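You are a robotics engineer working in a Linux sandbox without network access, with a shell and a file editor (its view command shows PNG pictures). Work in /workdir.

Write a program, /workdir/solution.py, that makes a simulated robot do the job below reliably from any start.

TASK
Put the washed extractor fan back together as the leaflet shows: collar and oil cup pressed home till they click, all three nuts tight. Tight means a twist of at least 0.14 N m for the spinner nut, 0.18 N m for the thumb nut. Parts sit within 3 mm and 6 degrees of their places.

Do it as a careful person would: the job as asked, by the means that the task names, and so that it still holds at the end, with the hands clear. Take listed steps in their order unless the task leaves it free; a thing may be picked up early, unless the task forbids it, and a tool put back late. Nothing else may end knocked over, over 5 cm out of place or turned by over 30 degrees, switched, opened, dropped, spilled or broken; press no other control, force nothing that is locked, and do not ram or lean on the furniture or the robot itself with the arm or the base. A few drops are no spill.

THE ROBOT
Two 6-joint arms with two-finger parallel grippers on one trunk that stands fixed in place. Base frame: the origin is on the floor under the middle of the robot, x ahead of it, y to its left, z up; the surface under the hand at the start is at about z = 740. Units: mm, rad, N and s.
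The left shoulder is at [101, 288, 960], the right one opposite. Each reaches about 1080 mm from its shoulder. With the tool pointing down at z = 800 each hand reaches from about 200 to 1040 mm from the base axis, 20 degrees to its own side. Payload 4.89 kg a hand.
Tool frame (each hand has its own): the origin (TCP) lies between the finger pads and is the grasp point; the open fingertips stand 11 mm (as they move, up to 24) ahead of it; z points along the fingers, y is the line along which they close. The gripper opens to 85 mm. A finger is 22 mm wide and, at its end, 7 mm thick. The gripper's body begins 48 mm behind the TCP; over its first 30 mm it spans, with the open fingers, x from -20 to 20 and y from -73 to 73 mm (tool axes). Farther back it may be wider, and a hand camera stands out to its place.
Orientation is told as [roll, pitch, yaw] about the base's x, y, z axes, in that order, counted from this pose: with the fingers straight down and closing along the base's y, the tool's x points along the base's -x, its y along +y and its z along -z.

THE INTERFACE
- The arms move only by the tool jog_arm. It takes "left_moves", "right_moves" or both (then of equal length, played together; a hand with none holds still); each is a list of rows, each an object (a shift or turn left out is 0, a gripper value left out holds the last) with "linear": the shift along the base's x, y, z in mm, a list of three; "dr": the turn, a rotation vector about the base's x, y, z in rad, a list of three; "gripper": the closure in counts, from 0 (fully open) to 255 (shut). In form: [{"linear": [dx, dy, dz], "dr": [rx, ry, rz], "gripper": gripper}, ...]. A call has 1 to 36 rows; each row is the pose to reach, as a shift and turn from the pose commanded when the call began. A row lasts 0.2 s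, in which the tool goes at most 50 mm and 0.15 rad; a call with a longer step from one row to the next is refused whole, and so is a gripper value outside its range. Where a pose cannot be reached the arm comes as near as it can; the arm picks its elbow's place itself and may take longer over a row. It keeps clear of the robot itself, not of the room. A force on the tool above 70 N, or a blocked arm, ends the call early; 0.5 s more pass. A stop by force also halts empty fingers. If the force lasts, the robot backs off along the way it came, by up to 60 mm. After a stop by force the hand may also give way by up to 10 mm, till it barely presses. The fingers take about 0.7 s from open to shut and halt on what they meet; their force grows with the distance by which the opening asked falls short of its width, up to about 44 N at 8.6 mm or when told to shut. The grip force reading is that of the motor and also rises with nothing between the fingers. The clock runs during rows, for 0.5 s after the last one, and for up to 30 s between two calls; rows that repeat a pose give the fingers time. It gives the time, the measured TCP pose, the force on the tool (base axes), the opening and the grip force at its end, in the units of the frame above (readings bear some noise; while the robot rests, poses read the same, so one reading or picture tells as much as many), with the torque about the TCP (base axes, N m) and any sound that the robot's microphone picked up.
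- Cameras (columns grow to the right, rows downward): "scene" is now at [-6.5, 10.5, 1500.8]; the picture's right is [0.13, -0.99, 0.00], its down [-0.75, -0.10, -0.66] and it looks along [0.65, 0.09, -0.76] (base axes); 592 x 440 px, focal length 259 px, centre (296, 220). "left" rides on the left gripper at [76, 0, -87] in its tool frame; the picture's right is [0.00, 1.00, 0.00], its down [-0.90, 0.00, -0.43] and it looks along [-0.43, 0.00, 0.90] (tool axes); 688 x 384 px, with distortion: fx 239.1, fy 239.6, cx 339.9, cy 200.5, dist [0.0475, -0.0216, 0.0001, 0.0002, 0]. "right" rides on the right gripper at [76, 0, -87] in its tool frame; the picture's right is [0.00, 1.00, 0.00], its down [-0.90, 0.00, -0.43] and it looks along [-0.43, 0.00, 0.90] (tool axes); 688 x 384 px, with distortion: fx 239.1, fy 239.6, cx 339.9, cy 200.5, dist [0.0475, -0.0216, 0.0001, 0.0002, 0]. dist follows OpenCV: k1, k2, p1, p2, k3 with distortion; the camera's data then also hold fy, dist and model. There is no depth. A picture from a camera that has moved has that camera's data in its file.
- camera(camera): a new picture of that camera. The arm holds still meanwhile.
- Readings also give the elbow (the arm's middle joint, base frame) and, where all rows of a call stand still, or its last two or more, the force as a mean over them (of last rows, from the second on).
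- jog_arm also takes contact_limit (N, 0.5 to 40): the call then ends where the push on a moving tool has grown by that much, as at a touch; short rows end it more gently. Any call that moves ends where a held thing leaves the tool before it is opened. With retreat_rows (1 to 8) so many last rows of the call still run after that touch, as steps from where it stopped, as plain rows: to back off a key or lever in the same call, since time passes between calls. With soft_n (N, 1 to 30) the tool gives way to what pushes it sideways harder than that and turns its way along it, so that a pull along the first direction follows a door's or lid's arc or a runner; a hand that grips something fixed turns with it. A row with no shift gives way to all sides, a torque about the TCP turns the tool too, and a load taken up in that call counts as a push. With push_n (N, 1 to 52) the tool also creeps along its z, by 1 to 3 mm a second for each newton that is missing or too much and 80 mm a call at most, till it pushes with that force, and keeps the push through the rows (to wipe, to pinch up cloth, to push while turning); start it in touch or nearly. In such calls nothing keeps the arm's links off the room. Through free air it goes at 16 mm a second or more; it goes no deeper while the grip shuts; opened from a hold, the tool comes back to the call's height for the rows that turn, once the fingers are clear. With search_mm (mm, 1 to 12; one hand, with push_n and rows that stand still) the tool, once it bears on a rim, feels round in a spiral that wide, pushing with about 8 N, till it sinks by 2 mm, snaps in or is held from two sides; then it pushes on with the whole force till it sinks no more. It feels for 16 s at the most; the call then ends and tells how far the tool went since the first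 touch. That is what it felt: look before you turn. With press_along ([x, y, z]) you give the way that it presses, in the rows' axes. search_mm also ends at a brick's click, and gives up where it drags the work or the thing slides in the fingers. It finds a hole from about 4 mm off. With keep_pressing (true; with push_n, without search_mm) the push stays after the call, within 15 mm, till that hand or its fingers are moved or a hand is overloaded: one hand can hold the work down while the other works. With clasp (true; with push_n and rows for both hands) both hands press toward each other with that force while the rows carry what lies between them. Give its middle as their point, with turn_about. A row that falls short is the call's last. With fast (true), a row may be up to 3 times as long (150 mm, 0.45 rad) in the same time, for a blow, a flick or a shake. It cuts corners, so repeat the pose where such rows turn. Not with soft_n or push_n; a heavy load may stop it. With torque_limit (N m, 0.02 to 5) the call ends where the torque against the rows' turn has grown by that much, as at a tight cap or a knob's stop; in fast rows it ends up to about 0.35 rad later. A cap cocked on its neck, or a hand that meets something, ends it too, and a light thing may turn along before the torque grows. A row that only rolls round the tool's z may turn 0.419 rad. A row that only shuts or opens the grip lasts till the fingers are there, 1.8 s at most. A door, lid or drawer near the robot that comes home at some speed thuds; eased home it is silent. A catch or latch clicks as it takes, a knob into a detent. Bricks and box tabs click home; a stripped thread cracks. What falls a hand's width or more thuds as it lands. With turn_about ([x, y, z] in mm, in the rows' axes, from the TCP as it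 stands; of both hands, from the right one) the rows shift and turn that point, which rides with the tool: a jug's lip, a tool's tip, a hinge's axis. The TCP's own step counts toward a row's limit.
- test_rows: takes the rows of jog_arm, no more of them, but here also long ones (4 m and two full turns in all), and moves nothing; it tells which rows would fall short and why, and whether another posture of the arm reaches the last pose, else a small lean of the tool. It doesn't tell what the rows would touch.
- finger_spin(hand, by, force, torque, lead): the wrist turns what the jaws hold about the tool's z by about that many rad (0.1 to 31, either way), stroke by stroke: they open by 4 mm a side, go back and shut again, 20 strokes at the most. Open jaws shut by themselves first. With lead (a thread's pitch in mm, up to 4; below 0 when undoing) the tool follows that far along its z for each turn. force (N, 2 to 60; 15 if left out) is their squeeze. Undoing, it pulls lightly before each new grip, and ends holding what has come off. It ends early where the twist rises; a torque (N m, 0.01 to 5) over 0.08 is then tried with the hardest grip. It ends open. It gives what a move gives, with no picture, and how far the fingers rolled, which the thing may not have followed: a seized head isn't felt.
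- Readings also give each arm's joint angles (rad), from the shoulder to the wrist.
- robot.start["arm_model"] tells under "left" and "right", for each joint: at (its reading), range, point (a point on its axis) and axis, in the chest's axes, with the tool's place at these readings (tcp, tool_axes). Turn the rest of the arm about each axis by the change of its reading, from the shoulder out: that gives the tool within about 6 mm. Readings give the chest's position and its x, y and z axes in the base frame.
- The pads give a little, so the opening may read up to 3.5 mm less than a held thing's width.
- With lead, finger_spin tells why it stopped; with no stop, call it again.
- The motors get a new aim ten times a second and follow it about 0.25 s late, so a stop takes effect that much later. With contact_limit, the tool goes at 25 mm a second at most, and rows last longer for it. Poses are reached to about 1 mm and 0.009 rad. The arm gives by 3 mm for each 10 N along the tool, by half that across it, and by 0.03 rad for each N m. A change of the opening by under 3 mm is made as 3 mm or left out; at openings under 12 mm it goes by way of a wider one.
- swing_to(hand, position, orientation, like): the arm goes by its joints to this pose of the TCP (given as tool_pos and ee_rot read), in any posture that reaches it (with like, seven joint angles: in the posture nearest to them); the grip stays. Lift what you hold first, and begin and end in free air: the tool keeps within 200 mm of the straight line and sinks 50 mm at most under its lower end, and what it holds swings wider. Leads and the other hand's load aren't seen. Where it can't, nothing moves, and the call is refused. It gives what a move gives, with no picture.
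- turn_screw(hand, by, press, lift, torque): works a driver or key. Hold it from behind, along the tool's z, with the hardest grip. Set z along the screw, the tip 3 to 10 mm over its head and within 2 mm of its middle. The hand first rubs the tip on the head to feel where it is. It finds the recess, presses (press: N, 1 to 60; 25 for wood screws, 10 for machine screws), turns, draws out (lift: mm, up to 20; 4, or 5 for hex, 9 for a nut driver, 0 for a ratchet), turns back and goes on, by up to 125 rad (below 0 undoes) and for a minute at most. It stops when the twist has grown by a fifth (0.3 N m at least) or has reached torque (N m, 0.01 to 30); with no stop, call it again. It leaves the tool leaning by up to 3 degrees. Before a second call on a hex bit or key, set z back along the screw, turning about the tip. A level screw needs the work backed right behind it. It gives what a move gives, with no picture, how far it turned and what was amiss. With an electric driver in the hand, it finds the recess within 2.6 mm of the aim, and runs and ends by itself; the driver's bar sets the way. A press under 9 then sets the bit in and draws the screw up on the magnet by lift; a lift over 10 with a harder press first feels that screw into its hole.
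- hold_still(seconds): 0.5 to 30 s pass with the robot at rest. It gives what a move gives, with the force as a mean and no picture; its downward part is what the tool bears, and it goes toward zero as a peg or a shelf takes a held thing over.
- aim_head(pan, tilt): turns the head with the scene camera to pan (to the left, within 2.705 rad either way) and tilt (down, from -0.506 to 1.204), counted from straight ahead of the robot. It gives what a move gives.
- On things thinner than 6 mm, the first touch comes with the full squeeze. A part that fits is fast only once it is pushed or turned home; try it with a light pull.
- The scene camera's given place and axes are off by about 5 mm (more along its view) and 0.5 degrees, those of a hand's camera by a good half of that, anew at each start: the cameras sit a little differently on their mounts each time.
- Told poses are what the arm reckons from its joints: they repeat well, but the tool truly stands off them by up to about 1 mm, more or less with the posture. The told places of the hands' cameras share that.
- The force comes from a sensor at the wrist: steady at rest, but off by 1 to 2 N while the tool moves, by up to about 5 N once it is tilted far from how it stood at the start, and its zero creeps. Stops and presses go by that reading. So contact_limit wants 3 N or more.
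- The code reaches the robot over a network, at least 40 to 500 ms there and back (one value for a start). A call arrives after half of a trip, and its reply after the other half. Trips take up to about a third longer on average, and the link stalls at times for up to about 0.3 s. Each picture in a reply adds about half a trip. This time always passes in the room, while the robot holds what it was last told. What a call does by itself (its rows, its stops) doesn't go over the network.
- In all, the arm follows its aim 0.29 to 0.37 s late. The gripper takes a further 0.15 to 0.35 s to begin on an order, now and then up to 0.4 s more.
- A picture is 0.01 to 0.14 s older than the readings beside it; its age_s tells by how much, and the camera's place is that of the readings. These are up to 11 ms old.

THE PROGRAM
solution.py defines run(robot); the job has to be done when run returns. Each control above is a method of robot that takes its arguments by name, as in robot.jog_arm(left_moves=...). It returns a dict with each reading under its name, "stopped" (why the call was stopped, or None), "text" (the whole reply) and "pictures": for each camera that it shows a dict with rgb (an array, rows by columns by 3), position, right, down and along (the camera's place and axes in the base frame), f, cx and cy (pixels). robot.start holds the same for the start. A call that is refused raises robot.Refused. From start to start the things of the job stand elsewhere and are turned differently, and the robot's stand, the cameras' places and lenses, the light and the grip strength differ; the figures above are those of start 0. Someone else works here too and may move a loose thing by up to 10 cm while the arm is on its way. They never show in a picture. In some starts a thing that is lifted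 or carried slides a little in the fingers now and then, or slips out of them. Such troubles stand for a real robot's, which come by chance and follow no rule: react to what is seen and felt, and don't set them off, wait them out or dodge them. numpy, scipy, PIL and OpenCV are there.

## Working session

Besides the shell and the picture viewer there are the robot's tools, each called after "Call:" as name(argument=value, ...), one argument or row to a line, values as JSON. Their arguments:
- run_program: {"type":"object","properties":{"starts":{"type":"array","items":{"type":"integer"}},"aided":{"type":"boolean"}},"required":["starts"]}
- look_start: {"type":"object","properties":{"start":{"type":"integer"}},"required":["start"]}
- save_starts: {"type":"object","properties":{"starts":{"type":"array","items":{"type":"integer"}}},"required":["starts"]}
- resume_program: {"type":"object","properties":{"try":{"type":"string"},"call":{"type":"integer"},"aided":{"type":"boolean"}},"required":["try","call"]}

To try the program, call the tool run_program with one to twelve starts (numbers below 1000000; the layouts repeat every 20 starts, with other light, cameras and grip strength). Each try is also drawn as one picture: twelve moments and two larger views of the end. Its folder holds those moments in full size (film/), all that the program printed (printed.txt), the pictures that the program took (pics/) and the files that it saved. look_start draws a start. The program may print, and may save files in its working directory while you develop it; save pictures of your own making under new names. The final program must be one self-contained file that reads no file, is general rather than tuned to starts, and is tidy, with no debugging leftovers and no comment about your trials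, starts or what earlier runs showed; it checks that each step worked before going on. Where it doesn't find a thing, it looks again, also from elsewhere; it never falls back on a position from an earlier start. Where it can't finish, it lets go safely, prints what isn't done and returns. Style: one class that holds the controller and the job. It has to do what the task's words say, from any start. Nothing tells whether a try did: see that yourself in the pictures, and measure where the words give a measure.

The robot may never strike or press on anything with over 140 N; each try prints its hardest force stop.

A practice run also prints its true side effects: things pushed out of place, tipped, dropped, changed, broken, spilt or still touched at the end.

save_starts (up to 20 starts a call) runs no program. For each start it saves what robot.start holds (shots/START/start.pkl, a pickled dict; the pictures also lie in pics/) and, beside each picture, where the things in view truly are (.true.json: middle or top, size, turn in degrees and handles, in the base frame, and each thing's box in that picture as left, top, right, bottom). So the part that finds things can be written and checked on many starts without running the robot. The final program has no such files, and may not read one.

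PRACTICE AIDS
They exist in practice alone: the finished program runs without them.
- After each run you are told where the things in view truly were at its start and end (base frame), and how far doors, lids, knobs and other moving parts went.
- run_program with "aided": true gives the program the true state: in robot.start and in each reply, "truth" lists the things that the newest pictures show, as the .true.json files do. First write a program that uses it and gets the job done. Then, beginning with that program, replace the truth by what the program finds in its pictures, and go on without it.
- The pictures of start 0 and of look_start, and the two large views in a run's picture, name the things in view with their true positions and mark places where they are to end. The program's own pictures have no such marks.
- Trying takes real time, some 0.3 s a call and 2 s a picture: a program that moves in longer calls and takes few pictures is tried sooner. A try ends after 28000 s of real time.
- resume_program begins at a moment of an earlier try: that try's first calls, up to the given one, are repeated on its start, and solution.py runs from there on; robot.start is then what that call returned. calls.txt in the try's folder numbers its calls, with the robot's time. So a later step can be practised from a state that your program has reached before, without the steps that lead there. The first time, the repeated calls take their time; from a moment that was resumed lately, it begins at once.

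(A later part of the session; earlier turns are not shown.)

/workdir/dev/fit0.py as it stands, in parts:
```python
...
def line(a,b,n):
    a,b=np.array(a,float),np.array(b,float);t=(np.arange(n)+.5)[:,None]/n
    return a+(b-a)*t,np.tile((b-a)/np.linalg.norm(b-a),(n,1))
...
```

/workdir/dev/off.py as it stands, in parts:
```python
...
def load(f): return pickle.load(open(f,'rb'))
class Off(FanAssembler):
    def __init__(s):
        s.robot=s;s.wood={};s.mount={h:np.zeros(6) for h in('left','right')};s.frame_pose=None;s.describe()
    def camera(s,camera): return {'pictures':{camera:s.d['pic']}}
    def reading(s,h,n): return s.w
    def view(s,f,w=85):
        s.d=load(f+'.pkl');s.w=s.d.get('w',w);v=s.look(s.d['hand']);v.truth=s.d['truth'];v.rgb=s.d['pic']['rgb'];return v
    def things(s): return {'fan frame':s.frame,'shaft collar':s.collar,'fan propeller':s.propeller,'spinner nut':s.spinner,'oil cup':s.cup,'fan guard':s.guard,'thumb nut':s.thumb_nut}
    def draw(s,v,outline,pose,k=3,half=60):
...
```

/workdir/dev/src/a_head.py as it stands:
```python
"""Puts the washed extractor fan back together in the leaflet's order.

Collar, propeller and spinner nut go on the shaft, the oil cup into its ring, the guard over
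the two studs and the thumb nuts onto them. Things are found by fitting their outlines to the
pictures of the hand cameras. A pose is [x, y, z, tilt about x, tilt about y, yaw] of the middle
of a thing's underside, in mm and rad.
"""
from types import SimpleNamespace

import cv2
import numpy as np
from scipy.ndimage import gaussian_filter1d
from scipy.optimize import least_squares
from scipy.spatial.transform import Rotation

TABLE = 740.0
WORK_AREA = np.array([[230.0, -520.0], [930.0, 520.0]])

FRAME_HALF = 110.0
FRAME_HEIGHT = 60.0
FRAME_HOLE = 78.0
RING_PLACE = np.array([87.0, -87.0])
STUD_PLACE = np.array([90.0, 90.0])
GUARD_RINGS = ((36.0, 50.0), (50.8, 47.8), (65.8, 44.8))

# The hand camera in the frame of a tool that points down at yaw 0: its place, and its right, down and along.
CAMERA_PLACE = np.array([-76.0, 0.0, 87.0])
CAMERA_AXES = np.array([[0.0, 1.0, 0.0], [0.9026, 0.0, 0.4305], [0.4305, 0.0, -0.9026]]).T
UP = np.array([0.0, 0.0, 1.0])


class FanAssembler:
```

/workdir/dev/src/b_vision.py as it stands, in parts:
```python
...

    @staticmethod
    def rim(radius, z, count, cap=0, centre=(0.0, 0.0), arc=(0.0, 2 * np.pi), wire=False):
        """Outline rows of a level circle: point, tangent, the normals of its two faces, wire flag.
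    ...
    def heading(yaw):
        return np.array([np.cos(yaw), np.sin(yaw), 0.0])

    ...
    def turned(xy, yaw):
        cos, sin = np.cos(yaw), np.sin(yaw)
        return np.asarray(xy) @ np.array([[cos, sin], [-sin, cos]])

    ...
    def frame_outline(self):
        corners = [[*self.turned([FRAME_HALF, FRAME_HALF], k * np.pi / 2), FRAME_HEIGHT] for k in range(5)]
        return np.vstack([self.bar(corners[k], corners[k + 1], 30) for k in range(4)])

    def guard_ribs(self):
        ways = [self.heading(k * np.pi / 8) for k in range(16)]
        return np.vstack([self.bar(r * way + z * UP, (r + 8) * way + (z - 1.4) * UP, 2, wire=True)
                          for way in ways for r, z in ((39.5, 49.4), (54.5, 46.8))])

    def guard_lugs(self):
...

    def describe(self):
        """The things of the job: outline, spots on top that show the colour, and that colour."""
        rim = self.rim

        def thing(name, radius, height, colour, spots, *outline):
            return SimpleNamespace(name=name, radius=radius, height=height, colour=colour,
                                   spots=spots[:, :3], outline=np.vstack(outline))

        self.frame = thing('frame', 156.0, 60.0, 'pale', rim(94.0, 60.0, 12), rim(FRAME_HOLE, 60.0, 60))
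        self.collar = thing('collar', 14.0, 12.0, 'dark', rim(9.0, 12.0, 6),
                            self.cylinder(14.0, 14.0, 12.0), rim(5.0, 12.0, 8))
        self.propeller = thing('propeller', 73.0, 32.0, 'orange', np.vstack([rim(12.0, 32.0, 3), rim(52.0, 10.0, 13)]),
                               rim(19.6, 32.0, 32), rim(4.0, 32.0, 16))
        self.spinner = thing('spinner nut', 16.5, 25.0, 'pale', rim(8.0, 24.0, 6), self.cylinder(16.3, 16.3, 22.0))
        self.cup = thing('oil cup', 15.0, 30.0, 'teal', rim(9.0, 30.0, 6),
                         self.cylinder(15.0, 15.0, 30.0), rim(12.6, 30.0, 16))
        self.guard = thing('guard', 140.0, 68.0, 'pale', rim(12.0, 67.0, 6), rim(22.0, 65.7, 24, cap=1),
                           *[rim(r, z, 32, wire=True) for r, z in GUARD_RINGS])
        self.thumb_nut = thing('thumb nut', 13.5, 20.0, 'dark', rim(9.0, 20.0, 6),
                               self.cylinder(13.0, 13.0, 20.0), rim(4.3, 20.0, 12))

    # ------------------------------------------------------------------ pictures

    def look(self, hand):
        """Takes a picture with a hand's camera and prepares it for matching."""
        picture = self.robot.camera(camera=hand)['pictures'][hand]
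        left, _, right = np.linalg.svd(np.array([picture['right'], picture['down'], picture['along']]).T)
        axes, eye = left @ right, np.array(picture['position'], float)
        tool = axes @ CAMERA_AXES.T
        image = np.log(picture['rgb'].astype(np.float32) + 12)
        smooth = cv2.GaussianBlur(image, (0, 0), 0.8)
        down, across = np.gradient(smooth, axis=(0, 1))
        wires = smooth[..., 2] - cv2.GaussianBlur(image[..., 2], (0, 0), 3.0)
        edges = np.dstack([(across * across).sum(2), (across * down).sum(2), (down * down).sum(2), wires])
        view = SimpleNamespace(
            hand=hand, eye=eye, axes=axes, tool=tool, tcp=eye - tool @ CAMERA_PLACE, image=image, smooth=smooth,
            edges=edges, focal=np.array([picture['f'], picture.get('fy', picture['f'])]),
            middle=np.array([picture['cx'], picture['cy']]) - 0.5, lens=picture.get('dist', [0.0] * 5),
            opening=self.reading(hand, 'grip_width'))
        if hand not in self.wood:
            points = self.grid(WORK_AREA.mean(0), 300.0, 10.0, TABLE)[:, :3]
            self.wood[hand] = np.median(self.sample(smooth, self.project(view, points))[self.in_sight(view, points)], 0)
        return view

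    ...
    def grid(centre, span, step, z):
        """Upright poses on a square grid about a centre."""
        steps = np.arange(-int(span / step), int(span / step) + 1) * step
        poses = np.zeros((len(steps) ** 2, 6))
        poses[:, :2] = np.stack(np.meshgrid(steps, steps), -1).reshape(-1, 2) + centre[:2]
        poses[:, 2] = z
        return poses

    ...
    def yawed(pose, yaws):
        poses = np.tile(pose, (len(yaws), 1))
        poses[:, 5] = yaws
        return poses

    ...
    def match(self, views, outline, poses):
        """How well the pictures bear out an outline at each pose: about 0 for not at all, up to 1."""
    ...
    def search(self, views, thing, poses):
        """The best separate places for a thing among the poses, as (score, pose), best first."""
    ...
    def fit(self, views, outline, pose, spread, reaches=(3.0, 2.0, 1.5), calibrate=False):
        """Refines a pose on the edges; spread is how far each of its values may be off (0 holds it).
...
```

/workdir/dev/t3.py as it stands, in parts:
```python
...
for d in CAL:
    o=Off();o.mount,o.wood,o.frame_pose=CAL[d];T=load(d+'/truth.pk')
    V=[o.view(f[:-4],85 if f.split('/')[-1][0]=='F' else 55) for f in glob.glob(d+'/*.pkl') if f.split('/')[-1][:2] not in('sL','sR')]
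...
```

```bash
cd /workdir/dev/src; python - <<'E'
p='b_vision.py';s=open(p).read()
i=s.index("    def describe(self):");j=s.index("    # ------------------------------------------------------------------ pictures")
s=s[:i]+'''    def describe(self):
        """The things of the job.

        Each has an outline, spots on top that show its colour, and a size. A part also has the width at
        which it is gripped and the height of the fingertips on it; mouth and seat are the heights of its
        underside over the table where it meets its pin or ring and where it is home.
        """
        rim, cylinder = self.rim, self.cylinder

        def thing(name, colour, spots, outline, **sizes):
            return SimpleNamespace(name=name, colour=colour, spots=np.vstack(spots)[:, :3], outline=np.vstack(outline),
                                   **{'press': 0, 'twist': 0, **sizes}, guesses=[])

        self.frame = thing('frame', 'pale', [rim(94.0, 60.0, 12)], [rim(FRAME_HOLE, 60.0, 60)], radius=FRAME_HALF)
        self.collar = thing('collar', 'dark', [rim(9.0, 12.0, 6)], [cylinder(13.9, 13.6, 12.0), rim(4.9, 12.0, 8)],
                            radius=14.0, height=12.0, width=27.5, tips=3.0, mouth=89.0, seat=34.0, press=32)
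        self.propeller = thing('propeller', 'orange', [rim(12.0, 32.0, 5), rim(46.0, 10.0, 11)],
                               [rim(19.8, 32.0, 32), rim(3.9, 32.0, 16)],
                               radius=73.0, height=32.0, width=39.5, tips=20.5, mouth=89.0, seat=46.0)
        self.spinner = thing('spinner nut', 'pale', [rim(8.0, 24.0, 6)], [cylinder(16.6, 16.4, 21.0)],
                             radius=16.5, height=25.0, width=33.0, tips=6.0, mouth=89.0, seat=78.0, twist=0.21)
        self.cup = thing('oil cup', 'teal', [rim(9.0, 30.0, 6)], [cylinder(14.8, 14.2, 30.0), rim(12.6, 30.0, 40)],
                         radius=15.0, height=30.0, width=29.5, tips=14.0, mouth=68.0, seat=60.0, press=22)
        self.guard = thing('guard', 'pale', [rim(12.0, 67.0, 6)],
                           [rim(21.9, 66.0, 24, cap=1)] + [rim(r, z, 32, wire=True) for r, z in GUARD_RINGS],
                           radius=88.0, height=68.0, width=43.5, tips=56.0, mouth=80.0, seat=60.0)
        self.thumb_nut = thing('thumb nut', 'dark', [rim(9.0, 20.0, 6)], [cylinder(13.3, 11.6, 19.0), rim(4.3, 20.0, 12)],
                               radius=13.5, height=20.0, width=27.0, tips=4.0, mouth=80.0, seat=64.5, twist=0.27)
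        self.parts = [self.collar, self.propeller, self.spinner, self.cup, self.guard, self.thumb_nut]

'''+s[j:]
open(p,'w').write(s)
E
cd ..; cat > t4.py <<'E'
from off import *
CAL=load('cal.pk')
for d in CAL:
    o=Off();o.mount,o.wood,o.frame_pose=CAL[d];T=load(d+'/truth.pk');print(d[-7:],end=' ')
    for n,f in (('shaft collar','collar0'),('thumb nut','thumb0'),('thumb nut','thumb1')):
        v=o.view(f'{d}/{f}',55);c=v.tcp
        r=[]
        for th in (o.collar,o.thumb_nut):
            G=o.grid(c,5,.7,TABLE);r.append(o.match([v],th.outline,G).max())
        print(f,np.array(r),end=' ')
    V=[o.view(f'{d}/{n}') for n in('sL0','sR0','sL1','sR1')]
    for t in T:
        if t['name'] in('shaft collar','thumb nut'):
            G=o.grid(np.array(t['centre']),5,2.5,TABLE);print(t['name'][:2],np.array([o.match(V,th.outline,G).max() for th in (o.collar,o.thumb_nut)]),end=' ')
        if t['name']=='fan propeller':
            print('P',[(s.round(2),np.linalg.norm(p[:2]-t['centre'][:2]).round()) for s,p in o.search(V,o.propeller,o.grid(np.array(t['centre']),120,2.5,TABLE))[:2]].__repr__().replace('np.float64',''),end=' ')
    v=o.view(f'{d}/guard0',55);t=[t for t in T if t['name']=='fan guard'][0];p=o.search([v],o.guard,o.grid(v.tcp,8,1,TABLE))[0][1]
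    Y=o.yawed(p,np.radians(np.arange(0,180,.75)));out=np.vstack([o.guard_ribs(),o.guard_lugs()]);m=o.match([v],out,Y);b=m.argmax()
    q=o.fit([v],np.vstack([out,o.guard.outline]),Y[b],[3,3,0,0,0,.03])
    print('G %.2f %.2f'%(m[b],m[np.abs((Y[:,5]-Y[b,5]+np.pi/2)%np.pi-np.pi/2)>.2].max()),((np.degrees(q[5])-t['yaw']+90)%180-90).round(1))
E
python t4.py
```

```text
start11 collar0 [0.71 0.68] thumb0 [0.53 0.51] thumb1 [0.49 0.48] P [((0.26), (6.0))] sh [0.61 0.43] th [0.55 0.56] th [0.52 0.48] G 0.80 0.61 -0.3
start13 collar0 [0.69 0.63] thumb0 [0.56 0.55] thumb1 [0.59 0.57] P [((0.4), (4.0)), ((0.15), (61.0))] sh [0.55 0.4 ] th [0.56 0.55] th [0.53 0.56] G 0.81 0.60 -0.5
start14 collar0 [0.71 0.64] thumb0 [0.6  0.57] thumb1 [0.57 0.56] P [((0.39), (4.0)), ((0.12), (60.0))] sh [0.52 0.4 ] th [0.55 0.51] th [0.46 0.51] G 0.82 0.61 -0.5
start17 collar0 [0.68 0.61] thumb0 [0.56 0.57] thumb1 [0.55 0.53] P [((0.16), (44.0)), ((0.13), (49.0))] sh [0.58 0.39] th [0.5  0.52] th [0.51 0.53] G 0.84 0.58 -0.1
start18 collar0 [0.75 0.68] thumb0 [0.55 0.53] thumb1 [0.55 0.53] P [((0.2), (6.0)), ((0.18), (56.0))] sh [0.66 0.52] th [0.55 0.57] th [0.56 0.57] G 0.78 0.60 -0.3
start19 collar0 [0.69 0.61] thumb0 [0.53 0.51] thumb1 [0.51 0.5 ] P [((0.35), (5.0)), ((0.14), (61.0))] sh [0.57 0.39] th [0.59 0.55] th [0.57 0.55] G 0.83 0.60 -0.2
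_start2 collar0 [0.73 0.7 ] thumb0 [0.55 0.54] thumb1 [0.55 0.51] P [((0.36), (2.0)), ((0.15), (60.0))] sh [0.62 0.43] th [0.55 0.57] th [0.58 0.58] G 0.84 0.59 0.0
_start5 collar0 [0.71 0.65] thumb0 [0.52 0.51] thumb1 [0.57 0.53] P [((0.31), (2.0)), ((0.18), (60.0))] sh [0.6  0.41] th [0.52 0.53] th [0.52 0.57] G 0.79 0.58 -0.1
_start8 collar0 [0.71 0.66] thumb0 [0.52 0.51] thumb1 [0.53 0.52] P [((0.2), (38.0))] sh [0.61 0.43] th [0.52 0.53] th [0.56 0.56] G 0.79 0.57 0.2
```

```bash
cd /workdir/dev/src; sed -i "s/\[rim(12.0, 32.0, 5), rim(46.0, 10.0, 11)\]/[rim(12.0, 32.0, 8), rim(57.0, 10.0, 22)]/" b_vision.py
python - <<'E'
p='a_head.py';s=open(p).read()
s=s.replace('''UP = np.array([0.0, 0.0, 1.0])
''','''UP = np.array([0.0, 0.0, 1.0])

SIDES = {'left': 1.0, 'right': -1.0}
TRAVEL_HEIGHT = TABLE + 170.0
SURVEY_HEIGHT = TABLE + 340.0
SURVEY_SPOTS = (((420.0, 230.0), (680.0, 230.0)),
                ((520.0, 330.0), (740.0, 170.0)),
                ((340.0, 170.0), (600.0, 170.0), (760.0, 340.0)))
PARKING = (480.0, 520.0)
''')
s=s.rstrip('\n')+'''
    """The controller of both arms and the job itself. A step that goes wrong raises RuntimeError."""

    def __init__(self, robot):
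        self.robot = robot
        self.state = robot.start
        self.clicked = False
        self.wood = {}
        self.mount = {hand: np.zeros(6) for hand in SIDES}
        self.offset = {hand: np.zeros(3) for hand in SIDES}
        self.calibrated = set()
        self.frame_pose = None
        self.mounted = []
        self.surveys = 0
        self.describe()
'''
open(p,'w').write(s)
p='b_vision.py';s=open(p).read()
s=s.replace("        if hand not in self.wood:","        self.offset[hand] = view.tcp - self.reading(hand, 'tool_pos')\n        if hand not in self.wood:")
s=s.replace('''        self.parts = [''','''        self.frame_edges = self.frame_outline()
        self.guard_details = np.vstack([self.guard_ribs(), self.guard_lugs()])
        self.parts = [''')
s=s[:s.index("    @staticmethod\n    def tip_lead")].rstrip('\n')+'\n'
open(p,'w').write(s)
E
cat > c_arms.py <<'E'
    # ------------------------------------------------------------------ arms

    def reading(self, hand, name):
        return self.state[f'{hand}_{name}']

    def command(self, name, **arguments):
        self.state = getattr(self.robot, name)(**arguments)
        self.clicked |= any(sound in str(self.state.get('heard')) for sound in ('snap', 'click'))
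        return self.state.get('stopped') or ''

    def position(self, hand):
        """The TCP as the hand's camera reckons it, so that it agrees with what that camera measures."""
        return self.reading(hand, 'tool_pos') + self.offset[hand]

    def angles(self, hand):
        """Roll, pitch and yaw of the tool, the yaw counted as the wrist is wound."""
        roll, pitch, yaw = self.reading(hand, 'ee_rot')
        joints = self.reading(hand, 'joint angles')
        return np.array([roll, pitch, yaw + 2 * np.pi * round((joints[0] - joints[-1] - yaw) / (2 * np.pi))])

    @staticmethod
    def tip_lead(opening):
        """How far the fingertips stand ahead of the TCP."""
        return 11 + 57 * (np.sqrt(1 - (0.636 - (85 - opening) / 114) ** 2) - 0.772)

    @staticmethod
    def counts(opening):
        return int(round(255 * (1 - opening / 85)))

    def move(self, hand, xy=None, z=None, yaw=None, opening=None, step=35.0, touch=None):
        """Moves the upright tool in a straight line. With touch it ends at that force and says if it did."""
        start, begin = self.position(hand), self.angles(hand)
        shift = np.r_[start[:2] if xy is None else xy[:2], start[2] if z is None else z] - start
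        turn = np.array([0.0, 0.0, begin[2] if yaw is None else yaw]) - begin
        count = int(np.clip(np.ceil(max(np.linalg.norm(shift) / step, np.linalg.norm(turn) / 0.14)), 1, 35))
        rows = []
        for share in np.minimum(np.arange(1, count + 2) / count, 1):
            rotation = Rotation.from_euler('xyz', begin + share * turn) * Rotation.from_euler('xyz', begin).inv()
            rows.append({'linear': (share * shift).tolist(), 'dr': rotation.as_rotvec().tolist()})
        if opening is not None:
            rows[0]['gripper'] = self.counts(opening)
        stopped = self.command('jog_arm', **{f'{hand}_moves': rows}, **({'contact_limit': touch} if touch else {}))
        if stopped and (not touch or 'left the tool' in stopped):
            raise RuntimeError(stopped)
        if not stopped and np.linalg.norm(self.position(hand) - start - shift) > 6:
            raise RuntimeError(f'the {hand} hand fell short of its aim')
        return bool(stopped)

    def stand(self, hand, rows=1, opening=None, **options):
        """Rows without a shift: to work the fingers or to push."""
        row = {'linear': [0.0, 0.0, 0.0]} if opening is None else {'gripper': self.counts(opening)}
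        return self.command('jog_arm', **{f'{hand}_moves': [row] * rows}, **options)

    def face_ahead(self, hand, yaw=0.0):
        """Turns a wound wrist most of the way to a yaw, so that one move does the rest."""
        if abs(self.angles(hand)[2] - yaw) > 2.0:
            self.move(hand, yaw=(self.angles(hand)[2] + yaw) / 2)

    def travel(self, hand, xy, z=TRAVEL_HEIGHT, yaw=0.0, opening=None):
        """Goes up, across and down. Long ways sideways are made on the robot's side, clear of the leaflet."""
        start = self.position(hand)
        if start[2] < min(z, TRAVEL_HEIGHT) - 3:
            self.move(hand, z=min(z, TRAVEL_HEIGHT))
        self.face_ahead(hand, yaw)
        high = max(z, min(start[2], TRAVEL_HEIGHT))
        if abs(xy[1] - start[1]) > 60 and abs(xy[0] - start[0]) > 30 and max(start[0], xy[0]) > self.safe_depth():
            corner = (xy[0], start[1]) if xy[0] < start[0] else (start[0], xy[1])
            self.move(hand, corner, high)
        self.move(hand, xy, high, yaw, opening)
        if high > z:
            self.move(hand, xy, z)

    def safe_depth(self):
        """Nothing tall stands nearer to the robot than the frame's middle."""
        return np.inf if self.frame_pose is None else self.frame_pose[0]

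    def park(self, hand):
        spot = np.multiply(PARKING, [1, SIDES[hand]])
        if np.linalg.norm(self.position(hand)[:2] - spot) > 10:
            self.travel(hand, spot, TRAVEL_HEIGHT + 90)

    def use(self, hand):
        """Clears the work area for one hand."""
        self.park('left' if hand == 'right' else 'right')

    def reaches(self, hand, xy):
        shift = np.r_[xy[:2], TRAVEL_HEIGHT] - self.position(hand)
        text = self.robot.test_rows(**{f'{hand}_moves': [{'linear': shift.tolist()}]})['text']
        return 'fall short' not in text

    def hand_for(self, *places):
        """A hand that reaches all the places, by preference the one on the side of the first."""
        hands = sorted(SIDES, key=lambda hand: -SIDES[hand] * places[0][1])
        return next((hand for hand in hands if all(self.reaches(hand, xy) for xy in places)), None)
E
cat > d_find.py <<'E'
    # ------------------------------------------------------------------ finding things

    def work_grid(self, step=2.5):
        poses = self.grid(WORK_AREA.mean(0), np.ptp(WORK_AREA, axis=0).max() / 2, step, TABLE)
        return poses[((poses[:, :2] > WORK_AREA[0]) & (poses[:, :2] < WORK_AREA[1])).all(1)]

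    def overview(self):
        """Pictures of the whole work area from both hands, from other spots each time."""
        views = []
        for hand in SIDES:
            self.park(hand)
        for x, y in SURVEY_SPOTS[self.surveys % len(SURVEY_SPOTS)]:
            for hand, side in SIDES.items():
                self.travel(hand, (x, side * y), SURVEY_HEIGHT, opening=85)
                views.append(self.look(hand))
        self.surveys += 1
        return views

    def find_frame(self):
        """Finds the frame anywhere on the table and returns the pictures in which it did."""
        known = self.frame_pose
        for _ in SURVEY_SPOTS:
            self.frame_pose = None
            views = self.overview()
            covered = self.is_mounted(self.guard)
            found = self.search(views, self.guard if covered else self.frame,
                                self.work_grid() + [0, 0, covered * FRAME_HEIGHT, 0, 0, 0])
            if found and found[0][0] > 0.35:
                yaws = np.radians(np.arange(-45, 45)) + (0 if known is None else known[5])
                poses = self.yawed(np.r_[found[0][1][:2], TABLE, 0, 0, 0], yaws)
                self.frame_pose = poses[self.match(views, self.frame_edges, poses).argmax()]
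                return views
        self.frame_pose = known
        raise RuntimeError('the frame was not found')

    def measure_frame(self, hand):
        """Measures the frame from above; on a hand's first visit also how its camera sits. Returns the last view."""
        self.use(hand)
        first = hand not in self.calibrated
        outline = np.vstack([self.frame_edges] + [self.frame.outline] * (not self.is_mounted(self.guard)))
        for _ in range(2):
            views = []
            for yaw in (-1.1, 1.1, 0.0) if first else (0.0,):
                self.travel(hand, self.frame_pose[:3] - 25 * self.heading(yaw), TRAVEL_HEIGHT + 35, yaw, 85)
                views.append(self.look(hand))
            pose = self.fit(views, outline, self.frame_pose, [10, 10, 0, 0, 0, 0.05], (8.0, 4.0, 2.0, 1.5), first)
            if self.match(views, outline, pose[None])[0] > 0.5:
                if first and not self.is_mounted(self.cup):
                    ring = np.vstack([self.rim(r, self.cup.mouth, 24, centre=RING_PLACE) for r in (15.7, 19.5)])
                    poses = self.yawed(pose, pose[5] + np.arange(4) * np.pi / 2)
                    pose = poses[self.match(views, ring, poses).argmax()]
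                self.frame_pose = pose
                self.calibrated.add(hand)
                return views[-1]
            self.mount[hand] *= not first
            self.find_frame()
            self.use(hand)
        raise RuntimeError('the frame could not be measured')

    def is_mounted(self, part):
        return any(done is part for done, _ in self.mounted)

    def home(self, part, place):
        """The pose of a part that is seated at a place of the frame."""
        xy = self.frame_pose[:2] + self.turned(place, self.frame_pose[5])
        return np.r_[xy, TABLE + part.seat, 0.0, 0.0, self.frame_pose[5]]

    def beside_frame(self, poses):
        local = self.turned(poses[:, :2] - self.frame_pose[:2], -self.frame_pose[5])
        return poses[np.abs(local).max(1) > FRAME_HALF + 8]

    def list_guesses(self, views, parts):
        """Notes for each part the places where it may stand, the likeliest first."""
        poses = self.beside_frame(self.work_grid())
        for part in parts:
            found = self.search(views, part, poses)
            found = [(score, pose) for score, pose in found if score > 0.7 * found[0][0]]
            if part is self.collar:
                found = sorted(((score - self.best_near(views, self.thumb_nut, pose, 5.0, 2.5)[0], pose)
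                                for score, pose in found), key=lambda item: -item[0])
            part.guesses = [pose for _, pose in found]

    def best_near(self, views, part, pose, span, step):
        poses = self.grid(pose, span, step, pose[2])
        poses[:, 3:] = pose[3:]
        scores = self.match(views, part.outline, poses)
        return scores.max(), poses[scores.argmax()]

    def with_lugs(self, view, pose, yaws):
        """The guard's pose with the yaw at which ribs and lugs fit best."""
        poses = self.yawed(pose, yaws)
        return poses[self.match([view], self.guard_details, poses).argmax()]

    def refine(self, view, part, pose, held=False):
        """Measures a part that should be within a few mm of a pose; None if it is not there."""
        pose, outline = self.best_near([view], part, pose, 6.0, 0.6)[1], part.outline
        spread = [3.0, 3.0, 1.0 * held, 0.0, 0.0, 0.0]
        if part is self.guard:
            pose = self.with_lugs(view, pose, pose[5] + np.radians(np.arange(-20, 20.1, 0.5)))
            outline = np.vstack([outline, self.guard_details])
            spread[3:] = 0.02 * held, 0.02 * held, 0.03
        pose = self.fit([view], outline, pose, spread)
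        return pose if self.match([view], outline, pose[None])[0] > 0.28 else None

    def spot(self, hand, part, guess):
        """Looks down on a guess and returns the pose of the part nearest to it, or None."""
        self.use(hand)
        self.travel(hand, guess, opening=part.width + 18)
        view = self.look(hand)
        found = self.search([view], part, self.beside_frame(self.grid(guess, 120.0, 1.25, TABLE)))
        found = [pose for score, pose in found if score > max(0.28, 0.6 * found[0][0])]
        if not found:
            return None
        pose = min(found, key=lambda pose: np.linalg.norm(pose[:2] - guess[:2]))
        if part is self.guard:
            pose = self.with_lugs(view, pose, np.radians(np.arange(0, 180, 0.75)))
        return self.refine(view, part, pose)
E
cat > e_job.py <<'E'
    # ------------------------------------------------------------------ room for the hand

    def skyline(self, points, ignore, margin):
        """The height of the known things within a margin of each point; the one at ignore is left out."""
        local = self.turned(points - self.frame_pose[:2], -self.frame_pose[5])
        heights = TABLE + FRAME_HEIGHT * (np.abs(local).max(-1) < FRAME_HALF + margin)
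        posts = [(self.home(self.frame_pose_part, place)[:2], radius, TABLE + top) for place, radius, top in
                 (((0, 0), 4, self.collar.mouth), (RING_PLACE, 20, self.cup.mouth),
                  (STUD_PLACE, 4, self.guard.mouth), (-STUD_PLACE, 4, self.guard.mouth))]
        standing = [(part, self.home(part, place)) for part, place in self.mounted]
        standing += [(part, pose) for part in self.parts for pose in part.guesses[:2 if part is self.thumb_nut else 1]
                     if np.linalg.norm(pose[:2] - ignore[:2]) > 15]
        for part, pose in standing:
            steps = {'guard': ((24, 68), (68, 53), (79, 42), (88, 25)), 'propeller': ((20, 32), (73, 19))}
            posts += [(pose[:2], radius, pose[2] + top) for radius, top in steps.get(part.name, [(part.radius, part.height)])]
        for centre, radius, top in posts:
            heights = np.maximum(heights, top * (np.linalg.norm(points - centre, axis=-1) < radius + margin))
        return heights

    def room(self, part, pose, yaw):
        """The gap in mm, up to 12, between other things and the open hand that is about to grip a part."""
        opening = part.width + 18
        body = [(x, side * min(opening / 2 + 8 + 0.5 * max(rise - 12, 0), 73) * share, rise)
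                for rise in range(0, 91, 10) for x in np.array([-1, 0, 1]) * (11 if rise < 35 else 20)
                for side in (-1, 1) for share in (0.7, 1.0)]
        body += [(CAMERA_PLACE[0] + x, y, CAMERA_PLACE[2]) for x in (-22, 0, 22) for y in (-25, 0, 25)]
        body = np.array(body)
        points, heights = pose[:2] + self.turned(body[:, :2], yaw), pose[2] + part.tips + body[:, 2]
        return sum((self.skyline(points, pose, margin) < heights).all() for margin in range(0, 13, 2)) * 2

    def grip_yaw(self, part, pose):
        """The yaw nearest to straight ahead that leaves the hand room. For the guard it splits the turn."""
        if part is self.guard:
            turn = (self.frame_pose[5] - pose[5] + np.pi / 2) % np.pi - np.pi / 2
            return (self.frame_pose[5] - turn / 2 + np.pi / 4) % (np.pi / 2) - np.pi / 4 - turn / 2
        return max(np.radians(np.arange(-110, 111, 5)), key=lambda yaw: self.room(part, pose, yaw) - abs(yaw))

    # ------------------------------------------------------------------ handling

    def reach_of(self, part):
        """The height of the TCP over the underside of a gripped part."""
        return part.tips + self.tip_lead(part.width)

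    def holds(self, hand, part):
        return abs(self.reading(hand, 'grip_width') - part.width) < 3.5

    def take(self, hand, part, pose):
        """Comes down on a part, looking on the way, and grips it. Returns its pose, or None if it has gone."""
        yaw = self.grip_yaw(part, pose)
        grip_z = pose[2] + self.reach_of(part)
        self.travel(hand, pose, yaw=yaw, opening=part.width + 18)
        self.move(hand, pose, grip_z + part.height - part.tips + 12, yaw, step=20.0)
        for last in (False, True):
            view = self.look(hand)
            pose = self.refine(view, part, pose)
            if pose is None:
                return None
            if self.move(hand, pose, grip_z, yaw, step=4.0, touch=None if last else 6):
                if self.position(hand)[2] > grip_z + 2:
                    return None
        self.stand(hand, opening=0)
        if not self.holds(hand, part):
            raise RuntimeError(f'the fingers missed the {part.name}')
        return pose

    def fetch(self, part, place):
        """Finds a part and grips it. Returns the hand and the pose in which the part stood."""
        for _ in range(12):
            if not part.guesses:
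                self.list_guesses(self.overview(), [part])
                continue
            guess = part.guesses.pop(0)
            hand = self.hand_for(guess, self.home(part, place))
            if hand is None:
                continue
            self.measure_frame(hand)
            for _ in range(3):
                guess = self.spot(hand, part, guess)
                if guess is None:
                    break
                pose = self.take(hand, part, guess)
                if pose is not None:
                    return hand, pose
        raise RuntimeError(f'the {part.name} was not found')

    def carry(self, hand, part, xy, yaw):
        """Takes a gripped part over everything on the table to above a point."""
        clear = max(self.collar.mouth, *(done.seat + done.height for done, _ in self.mounted), 0) + 10
        self.travel(hand, xy, TABLE + clear + self.reach_of(part), yaw)

    def line_up(self, hand, part, goal, grip):
        """Brings a gripped part, as the camera sees it, to just over its pin or ring.

        grip is the part's yaw in the fingers. Returns how far the TCP is over the part's underside.
        """
        height = TABLE + part.mouth + 4
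        self.move(hand, goal, height + self.reach_of(part), step=8.0)
        for _ in range(5):
            view = self.look(hand)
            yaw = self.angles(hand)[2]
            pose = self.refine(view, part, np.r_[view.tcp - self.reach_of(part) * UP, 0, 0, yaw + grip], held=True)
            if pose is None or not self.holds(hand, part):
                raise RuntimeError(f'the {part.name} does not sit well in the fingers')
            grip = pose[5] - yaw
            turn = ((goal[5] - pose[5] + np.pi / 2) % np.pi - np.pi / 2) * (part is self.guard)
            miss = goal[:2] - pose[:2]
            if np.linalg.norm(miss) < 0.35 and abs(turn) < 0.004:
                break
            self.move(hand, view.tcp[:2] + miss, view.tcp[2], yaw + turn, step=3.0)
        return view.tcp[2] - pose[2]

    def lower(self, hand, part, goal, reach):
        """Lowers a lined-up part until it bears on its seat, or a nut on its thread."""
        def height():
            return self.position(hand)[2] - reach

        self.clicked = False
        self.move(hand, z=goal[2] + reach - 2, step=4.0, touch=5)
        limit = TABLE + part.mouth - 2 if part.twist else goal[2] + 3
        if height() > limit:
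            self.stand(hand, 4, push_n=10, search_mm=5)
        if height() > limit or not self.holds(hand, part):
            raise RuntimeError(f'the {part.name} did not go on')

    def press_home(self, hand, part):
        for extra in (0, 6, 12):
            self.stand(hand, 10, push_n=part.press + extra)
            if self.clicked:
                return
        raise RuntimeError(f'the {part.name} did not click')

    def tighten(self, hand, part):
        self.stand(hand, 5, push_n=5)
        for _ in range(5):
            if 'twist' in self.command('finger_spin', hand=hand, by=31, force=15, torque=part.twist, lead=1.25):
                return
        raise RuntimeError(f'the {part.name} did not come tight')

    def let_go(self, hand, part):
        self.stand(hand, opening=part.width + 16)
        self.move(hand, z=TRAVEL_HEIGHT, step=20.0)

    def install(self, part, place):
        hand, origin = self.fetch(part, place)
        goal, yaw = self.home(part, place), self.angles(hand)[2]
        turn = (goal[5] - origin[5] + np.pi / 2) % np.pi - np.pi / 2 if part is self.guard else -yaw
        self.carry(hand, part, goal, yaw + turn)
        reach = self.line_up(hand, part, goal, origin[5] - yaw)
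        self.lower(hand, part, goal, reach)
        if part.press:
            self.press_home(hand, part)
        if part.twist:
            self.tighten(hand, part)
        self.let_go(hand, part)
        self.mounted.append((part, place))

    # ------------------------------------------------------------------ the job

    def run(self):
        views = self.find_frame()
        for hand in SIDES:
            self.measure_frame(hand)
        self.list_guesses(views, self.parts)
        shaft = np.zeros(2)
        for part, place in ((self.collar, shaft), (self.propeller, shaft), (self.spinner, shaft), (self.cup, RING_PLACE),
                            (self.guard, shaft), (self.thumb_nut, STUD_PLACE), (self.thumb_nut, -STUD_PLACE)):
            self.install(part, place)
        for hand in SIDES:
            self.park(hand)


def run(robot):
    FanAssembler(robot).run()
E
sed -i 's/self.home(self.frame_pose_part, place)/self.home(self.collar, place)/' e_job.py
cd ..; cat > wrap.py <<'E'


# ---- dev wrapper
import pickle as _pk, time as _time, traceback as _tb
np.set_printoptions(suppress=True, precision=1, linewidth=200)
_LOG = open('log.txt', 'w')
_NAMES = {'collar': 'shaft collar', 'propeller': 'fan propeller', 'guard': 'fan guard', 'frame': 'fan frame'}
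def _log(*a): print(*a, file=_LOG, flush=True)
def _short(v):
    if isinstance(v, SimpleNamespace): return getattr(v, 'name', 'view')
    if isinstance(v, np.ndarray) and v.shape == (6,): return str(np.r_[v[:3], np.degrees(v[3:])])
    if isinstance(v, (tuple, list)): return '(' + ' '.join(_short(u) for u in v[:6]) + ')'
    if isinstance(v, (float, np.floating)): return '%.2f' % v
    return str(v)
class _Spy:
    def __init__(s, robot):
        s.r = robot; s.start = robot.start; s.last = robot.start; s.n = 0; s.calls = 0; s.truth = []; s.Refused = robot.Refused; s.job = None
    def __getattr__(s, name):
        def f(**k):
            s.calls += 1
            d = getattr(s.r, name)(**k)
            if name == 'camera':
                h = k['camera']; s.n += 1; s.truth = d.get('truth', []); j = s.job
                _pk.dump({'pic': d['pictures'][h], 'truth': s.truth, 'hand': h, 'w': s.last.get(h + '_grip_width'), 'tcp': s.last.get(h + '_tool_pos'),
                          'mount': dict(j.mount), 'wood': dict(j.wood), 'frame': j.frame_pose}, open('p%03d.pkl' % s.n, 'wb'))
            elif 'left_tool_pos' in d:
                s.last = d; h = k.get('hand') or ('left' if 'left_moves' in k else 'right')
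                o = {a: b for a, b in k.items() if 'moves' not in a and a != 'hand'}
                if o or d.get('stopped') or d.get('heard'):
                    _log('      #%d %s t%.0f' % (s.calls, name, d['time']), o, d[h + '_tool_pos'], d[h + '_ee_rot'], 'F', d[h + '_ft_force'], 'w', d[h + '_grip_width'], str(d.get('stopped'))[:150], d.get('heard'), d.get('fingers rolled', ''))
                if d.get('heard') in ('thud', 'crack') or 'left the tool' in str(d.get('stopped')): print('EVENT', d['time'], d.get('heard'), str(d.get('stopped'))[:80])
            return d
        return f
def _trace(name):
    f = getattr(FanAssembler, name)
    def g(self, *a, **k):
        spy = self.robot
        try: r = f(self, *a, **k)
        except RuntimeError as e:
            _log('   #%d p%d' % (spy.calls, spy.n), name, _short(a), 'RAISED', e); raise
        extra = ''
        if name == 'refine' and r is not None:
            T = [t for t in spy.truth if t['name'] == _NAMES.get(a[1].name, a[1].name)]
            extra = 'score %.2f intool %s' % (self.match([a[0]], a[1].outline, r[None])[0], (r[:3] - a[0].tcp) @ a[0].tool)
            if T:
                t = min(T, key=lambda t: np.hypot(*(t['centre'][:2] - r[:2])))
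                extra += ' err %s yaw %.1f tilt %s' % (np.r_[r[:2] - t['centre'][:2], r[2] - t['foot_top_z'][0]], (np.degrees(r[5]) - t['yaw'] + 90) % 180 - 90, t['tilt'])
        if name == 'measure_frame':
            T = [t for t in spy.truth if t['name'] == 'fan frame']
            extra = _short(self.frame_pose) + ' %.2f' % self.match([r], self.frame_edges, self.frame_pose[None])[0] + (' err %s' % (self.frame_pose[:2] - T[0]['centre'][:2]) if T else '') + ' off %s' % self.offset[a[0]]
        if name == 'list_guesses': extra = ' '.join(p.name + str([g[:2].round().tolist() for g in p.guesses]) for p in a[1])
        _log('   #%d p%d t%.0f' % (spy.calls, spy.n, spy.last['time']), name, _short([x for x in a if not isinstance(x, (np.ndarray, list))]), '->', _short(r), extra)
        return r
    setattr(FanAssembler, name, g)
for _n in ('find_frame', 'measure_frame', 'list_guesses', 'refine', 'spot', 'grip_yaw', 'take', 'fetch', 'line_up', 'lower', 'press_home', 'tighten', 'install', 'set_down', 'confirm', 'recover', 'stand_up', 'hunt'):
    if hasattr(FanAssembler, _n): _trace(_n)
def run(robot):
    spy = _Spy(robot); spy.job = FanAssembler(spy); t0 = _time.process_time()
    if '_scenario' in globals(): _scenario(spy.job, spy)
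    try: spy.job.run()
    except Exception: print(_tb.format_exc()[-700:])
    _log('cpu', _time.process_time() - t0)
E
cat > build.sh <<'E'
#!/bin/bash
# build.sh [dev [scenario]]
cd /workdir/dev
python - "$@" <<'P'
import sys,glob
s='\n'.join(open(f).read() for f in sorted(glob.glob('src/*.py')))
if len(sys.argv)>1: s+=open('wrap.py').read()
if len(sys.argv)>2: s+='\n'+open(sys.argv[2]).read()
compile(s,'solution.py','exec');open('../solution.py','w').write(s)
P
E
chmod +x build.sh; ./build.sh dev
python - <<'E'
s=open('/workdir/dev/off.py').read()
s=s.replace("s.wood={};","s.wood={};s.offset={};s.mounted=[];").replace("return s.w\n","return s.w if n=='grip_width' else np.zeros(3)\n")
s=s.replace("    def things(s)","""    def logged(s,d,n):
        q=load(f'{d}/p{n:03d}.pkl');s.mount=q['mount'];s.wood=q['wood'];s.frame_pose=q['frame'];return s.view(f'{d}/p{n:03d}')
    def things(s)""")
open('/workdir/dev/off.py','w').write(s)
E
```

```text
(no output)
```

Call:
run_program(
  starts=[1],
  aided=true,
)

```text
start 1: the program ran to its end; ended at 104 s after 51 calls; force stops 0; side effects: none; picture: runs/013_start1/film.png
truly, at the start (base frame, mm): fan frame middle [643.0, -15.0, 785.0], turned 6.0 degrees; fan propeller middle [656.0, -327.0, 756.0], turned -46.0 degrees; fan guard middle [782.0, 283.0, 774.0], turned -115.0 degrees; shaft collar middle [450.0, -23.0, 746.0], turned -99.0 degrees; spinner nut middle [488.0, -94.0, 753.0], turned -165.0 degrees; oil cup middle [488.0, -196.0, 755.0], turned 113.0 degrees; thumb nut middle [440.0, 83.0, 750.0], turned 13.0 degrees; thumb nut middle [407.0, 166.0, 750.0], turned -52.0 degrees; brass nut middle [587.0, 510.0, 749.0], turned -90.0 degrees; brass nut middle [507.0, 510.0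, 749.0], turned -90.0 degrees; leaflet middle [885.0, -125.0, 873.0], turned -88.0 degrees
truly, at the end (base frame, mm): fan frame middle [643.0, -15.0, 785.0], turned 6.0 degrees; fan propeller middle [656.0, -327.0, 756.0], turned -46.0 degrees; fan guard middle [782.0, 283.0, 774.0], turned -115.0 degrees; shaft collar middle [643.0, -15.0, 780.0], turned -103.0 degrees; spinner nut middle [488.0, -94.0, 753.0], turned -165.0 degrees; oil cup middle [488.0, -196.0, 755.0], turned 113.0 degrees; thumb nut middle [440.0, 83.0, 750.0], turned 13.0 degrees; thumb nut middle [407.0, 166.0, 750.0], turned -52.0 degrees; brass nut middle [507.0, 510.0, 749.0], turned -90.0 degrees; leaflet middle [885.0, -125.0, 873.0], turned -88.0 degrees; cross bar middle [547.0, 580.0, 748.0], turned 0.0 degrees; brass nut middle [587.0, 510.0, 749.0], turned -90.0 degrees; radish round middle [422.0, 696.0, 757.0], turned -90.0 degrees; press tub middle [547.0, 770.0, 799.0], turned -90.0 degrees; small cutting board middle [422.0, 770.0, 743.0], turned -90.0 degrees; pressing plate middle [675.0, 770.0, 760.0], turned -90.0 degrees
 (most recent call last):
  File "solution.py", line 773, in run
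    try: spy.job.run()
         ~~~~~~~~~~~^^
  File "solution.py", line 707, in run
    self.install(part, place)
    ~~~~~~~~~~~~^^^^^^^^^^^^^
  File "solution.py", line 751, in g
    try: r = f(self, *a, **k)
             ~^^^^^^^^^^^^^^^
  File "solution.py", line 694, in install
    self.let_go(hand, part)
    ~~~~~~~~~~~^^^^^^^^^^^^
  File "solution.py", line 681, in let_go
    self.move(hand, z=TRAVEL_HEIGHT, step=20.0)
    ~~~~~~~~~^^^^^^^^^^^^^^^^^^^^^^^^^^^^^^^^^^
  File "solution.py", line 373, in move
    raise RuntimeError(f'the {hand} hand fell short of its aim')
RuntimeError: the right hand fell short of its aim
```

```bash
cd /workdir; cat $(ls -d runs/* | tail -1)/log.txt | cut -c1-260
```

```text
   #10 p4 t18 find_frame () -> (view view view view) 
   #20 p7 t38 measure_frame (left) -> view [643.3 -15.7 740.    0.    0.    5.8] 0.67 err [ 0.3 -0.7] off [-0.8 -0.  -0.2]
   #28 p10 t56 measure_frame (right) -> view [642.7 -15.7 740.    0.    0.    5.8] 0.75 err [-0.3 -0.7] off [-1.4  0.1 -0.1]
   #28 p10 t56 list_guesses () -> None collar[[450.0, -22.0], [438.0, 85.0], [405.0, 168.0]] propeller[[655.0, -330.0]] spinner nut[[488.0, -95.0]] oil cup[[488.0, -195.0]] guard[[780.0, 282.0]] thumb nut[[405.0, 168.0], [440.0, 82.0]]
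   #32 p11 t73 measure_frame (right) -> view [642.8 -15.7 740.    0.    0.    5.8] 0.76 err [-0.2 -0.7] off [-1.3  0.3 -0.1]
   #34 p12 t76 refine (view collar) -> [449.3 -23.7 740.    0.    0.    0. ] score 0.62 intool [  -1.1   -0.4 -170.2] err [-0.7 -0.7  0. ] yaw -81.0 tilt 0
   #34 p12 t76 spot (right collar) -> [449.3 -23.7 740.    0.    0.    0. ] 
   #34 p12 t76 grip_yaw (collar) -> 0.00 
   #37 p13 t80 refine (view collar) -> [449.3 -23.5 740.    0.    0.    0. ] score 0.68 intool [  0.3   0.2 -47.3] err [-0.7 -0.5  0. ] yaw -81.0 tilt 0
      #38 jog_arm t82 {'contact_limit': 6} [450.4, -24.0, 766.5] [-0.007, 0.003, 0.004] F [-0.8, 0.1, 0.6] w 45.9 None None 
   #39 p14 t82 refine (view collar) -> [449.5 -23.6 740.    0.    0.    0. ] score 0.57 intool [  0.6   0.4 -26.4] err [-0.5 -0.6  0. ] yaw -81.0 tilt 0
   #41 p14 t86 take (right collar) -> [449.5 -23.6 740.    0.    0.    0. ] 
   #41 p14 t86 fetch (collar) -> (right [449.5 -23.6 740.    0.    0.    0. ]) 
   #45 p15 t91 refine (view collar) -> [642.  -15.6 833.    0.    0.    0.5] score 0.40 intool [ -0.4  -0.  -26.9] err [-1.  -0.6  0. ] yaw -80.5 tilt 1
   #47 p16 t92 refine (view collar) -> [643.1 -15.8 833.6   0.    0.    0.5] score 0.42 intool [ -0.7  -0.1 -26.6] err [-0.9 -0.8  0.6] yaw -80.5 tilt 0
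   #47 p16 t92 line_up (right collar 0.00) -> 26.63 
      #48 jog_arm t97 {'contact_limit': 5} [645.0, -15.6, 801.9] [0.003, -0.003, 0.005] F [-1.1, -0.3, 0.8] w 27.6 stopped in row 17 (right hand): the force on the tool changed by as much as was asked; the commanded pose now lies on the row's line, as far alon
   #48 p16 t97 lower (right collar 26.63) -> None 
      #49 jog_arm t100 {'push_n': 32} [645.8, -15.6, 798.0] [0.002, -0.005, 0.007] F [-7.0, -3.9, 32.7] w 27.3 None snap 
   #49 p16 t100 press_home (right collar) -> None 
   #51 p16 install (collar [0. 0.]) RAISED the right hand fell short of its aim
cpu 18.825087815
```

```bash
cd /workdir; tail -5 runs/013_start1/calls.txt | cut -c1-600; cd dev; python - <<'E'
s=open('wrap.py').read()
s=s.replace("                if o or d.get('stopped') or d.get('heard'):","                print(s.calls, name, o, str(k.get(h + '_moves', [''])[-1])[:0], np.array(k.get(h + '_moves', [{}])[-1].get('linear', [])), d['time'], h, d[h + '_tool_pos'], d[h + '_ee_rot'], d[h + '_ft_force'], d[h + '_moment'], d[h + '_grip_width'], d.get('stopped'), d.get('heard'), file=_ALL, flush=True)\n                if o or d.get('stopped') or d.get('heard'):")
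s=s.replace("_LOG = open('log.txt', 'w')","_LOG = open('log.txt', 'w'); _ALL = open('all.txt', 'w')")
s=s.replace("str(d.get('stopped'))[:150]","str(d.get('stopped')).replace('the force on the tool changed by as much as was asked', 'touch').split(';')[0][:150]")
open('wrap.py','w').write(s)
E
cat > sc1.py <<'E'
def _scenario(j,spy):
    r=spy.r
    def show(d): print({k:v for k,v in d.items() if k.startswith('right_') and k[6:] in('tool_pos','ft_force','grip_width','mean force')},d['stopped'],[l for l in d['text'].split('\n') if 'command' in l or 'push' in l])
    show(r.start)
    show(r.jog_arm(right_moves=[{'linear':[0,0,0]}]*10,push_n=32))
    show(r.jog_arm(right_moves=[{'linear':[0,0,0]}]*3))
    show(r.jog_arm(right_moves=[{'linear':[0,0,3]}]*3))
    show(r.jog_arm(right_moves=[{'linear':[0,0,0]}]*10,push_n=32))
    show(r.jog_arm(right_moves=[{'linear':[0,0,0]}]*10,push_n=2))
    show(r.jog_arm(right_moves=[{'linear':[0,0,0]}]*6,soft_n=1))
    show(r.jog_arm(right_moves=[{'gripper':130}]))
    raise SystemExit
E
./build.sh dev sc1.py
```

```text
47 92.7 s camera
48 96.9 s jog_arm
49 99.7 s jog_arm
50 102.0 s jog_arm
51 104.2 s jog_arm
```

Call:
resume_program(
  try="013_start1",
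  call=48,
  aided=true,
)

```text
start 1: the program ran to its end; ended at 112 s after 7 calls; force stops 0; side effects: none; picture: runs/014_start1/film.png
truly, at the start (base frame, mm): fan frame middle [643.0, -15.0, 785.0], turned 6.0 degrees; fan propeller middle [656.0, -327.0, 756.0], turned -46.0 degrees; fan guard middle [782.0, 283.0, 774.0], turned -115.0 degrees; shaft collar middle [450.0, -23.0, 746.0], turned -99.0 degrees; spinner nut middle [488.0, -94.0, 753.0], turned -165.0 degrees; oil cup middle [488.0, -196.0, 755.0], turned 113.0 degrees; thumb nut middle [440.0, 83.0, 750.0], turned 13.0 degrees; thumb nut middle [407.0, 166.0, 750.0], turned -52.0 degrees; brass nut middle [587.0, 510.0, 749.0], turned -90.0 degrees; brass nut middle [507.0, 510.0, 749.0], turned -90.0 degrees; leaflet middle [885.0, -125.0, 873.0], turned -88.0 degrees
truly, at the end (base frame, mm): fan frame middle [643.0, -15.0, 785.0], turned 6.0 degrees; fan propeller middle [656.0, -327.0, 756.0], turned -46.0 degrees; fan guard middle [782.0, 283.0, 774.0], turned -115.0 degrees; shaft collar middle [643.0, -15.0, 780.0], turned -103.0 degrees; spinner nut middle [488.0, -94.0, 753.0], turned -165.0 degrees; oil cup middle [488.0, -196.0, 755.0], turned 113.0 degrees; thumb nut middle [440.0, 83.0, 750.0], turned 13.0 degrees; thumb nut middle [407.0, 166.0, 750.0], turned -52.0 degrees; brass nut middle [507.0, 510.0, 749.0], turned -90.0 degrees; leaflet middle [885.0, -125.0, 873.0], turned -88.0 degrees; cross bar middle [547.0, 580.0, 748.0], turned 0.0 degrees; brass nut middle [587.0, 510.0, 749.0], turned -90.0 degrees; radish round middle [422.0, 696.0, 757.0], turned -90.0 degrees; press tub middle [547.0, 770.0, 799.0], turned -90.0 degrees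; small cutting board middle [422.0, 770.0, 743.0], turned -90.0 degrees; pressing plate middle [675.0, 770.0, 760.0], turned -90.0 degrees
{'right_tool_pos': [644.8, -15.6, 801.9], 'right_ft_force': [-1.1, -0.3, 0.8], 'right_grip_width': 27.6} stopped in row 17 (right hand): the force on the tool changed by as much as was asked; the commanded pose now lies on the row's line, as far along as the tool got ["stopped in row 17 (right hand): the force on the tool changed by as much as was asked; the commanded pose now lies on the row's line, as far along as the tool got"]
{'right_tool_pos': [645.6, -15.8, 798.0], 'right_ft_force': [-6.2, -3.8, 31.4], 'right_mean force': [-6.53, -3.69, 25.23], 'right_grip_width': 27.3} None []
{'right_tool_pos': [645.6, -15.8, 798.0], 'right_ft_force': [-6.2, -3.6, 30.9], 'right_mean force': [-6.11, -3.79, 30.86], 'right_grip_width': 27.3} None []
{'right_tool_pos': [645.6, -15.7, 798.0], 'right_ft_force': [-5.2, -2.9, 26.7], 'right_mean force': [-5.16, -3.04, 26.85], 'right_grip_width': 27.3} None []
{'right_tool_pos': [645.6, -15.7, 798.0], 'right_ft_force': [-6.6, -4.3, 33.4], 'right_mean force': [-6.32, -3.76, 31.5], 'right_grip_width': 27.3} None []
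{'right_tool_pos': [645.6, -15.8, 798.0], 'right_ft_force': [2.1, 0.9, 1.7], 'right_mean force': [1.03, 0.35, 5.17], 'right_grip_width': 27.3} None []
{'right_tool_pos': [645.6, -15.8, 798.0], 'right_ft_force': [2.3, 0.6, 1.9], 'right_mean force': [2.12, 0.8, 1.81], 'right_grip_width': 27.3} None []
{'right_tool_pos': [644.5, -15.7, 796.7], 'right_ft_force': [-0.3, 0.2, 0.0], 'right_mean force': [0.49, 0.4, 0.67], 'right_grip_width': 41.9} None []
```

```bash
cd /workdir/dev; python - <<'E'
p='src/e_job.py';s=open(p).read()
s=s.replace("self.stand(hand, 4, push_n=10, search_mm=5)","self.push(hand, 10, search_mm=5)")
s=s.replace("self.stand(hand, 10, push_n=part.press + extra)","self.push(hand, part.press + extra)")
open(p,'w').write(s)
p='src/c_arms.py';s=open(p).read()
s=s.replace('''    def face_ahead(''','''    def push(self, hand, force, **options):
        """Pushes along the tool and eases off again, so that the arm does not spring when the fingers open."""
        self.stand(hand, 12, push_n=force, **options)
        self.stand(hand, 10, push_n=2)

    def face_ahead(''')
open(p,'w').write(s)
E
./build.sh dev
```

```text
(no output)
```

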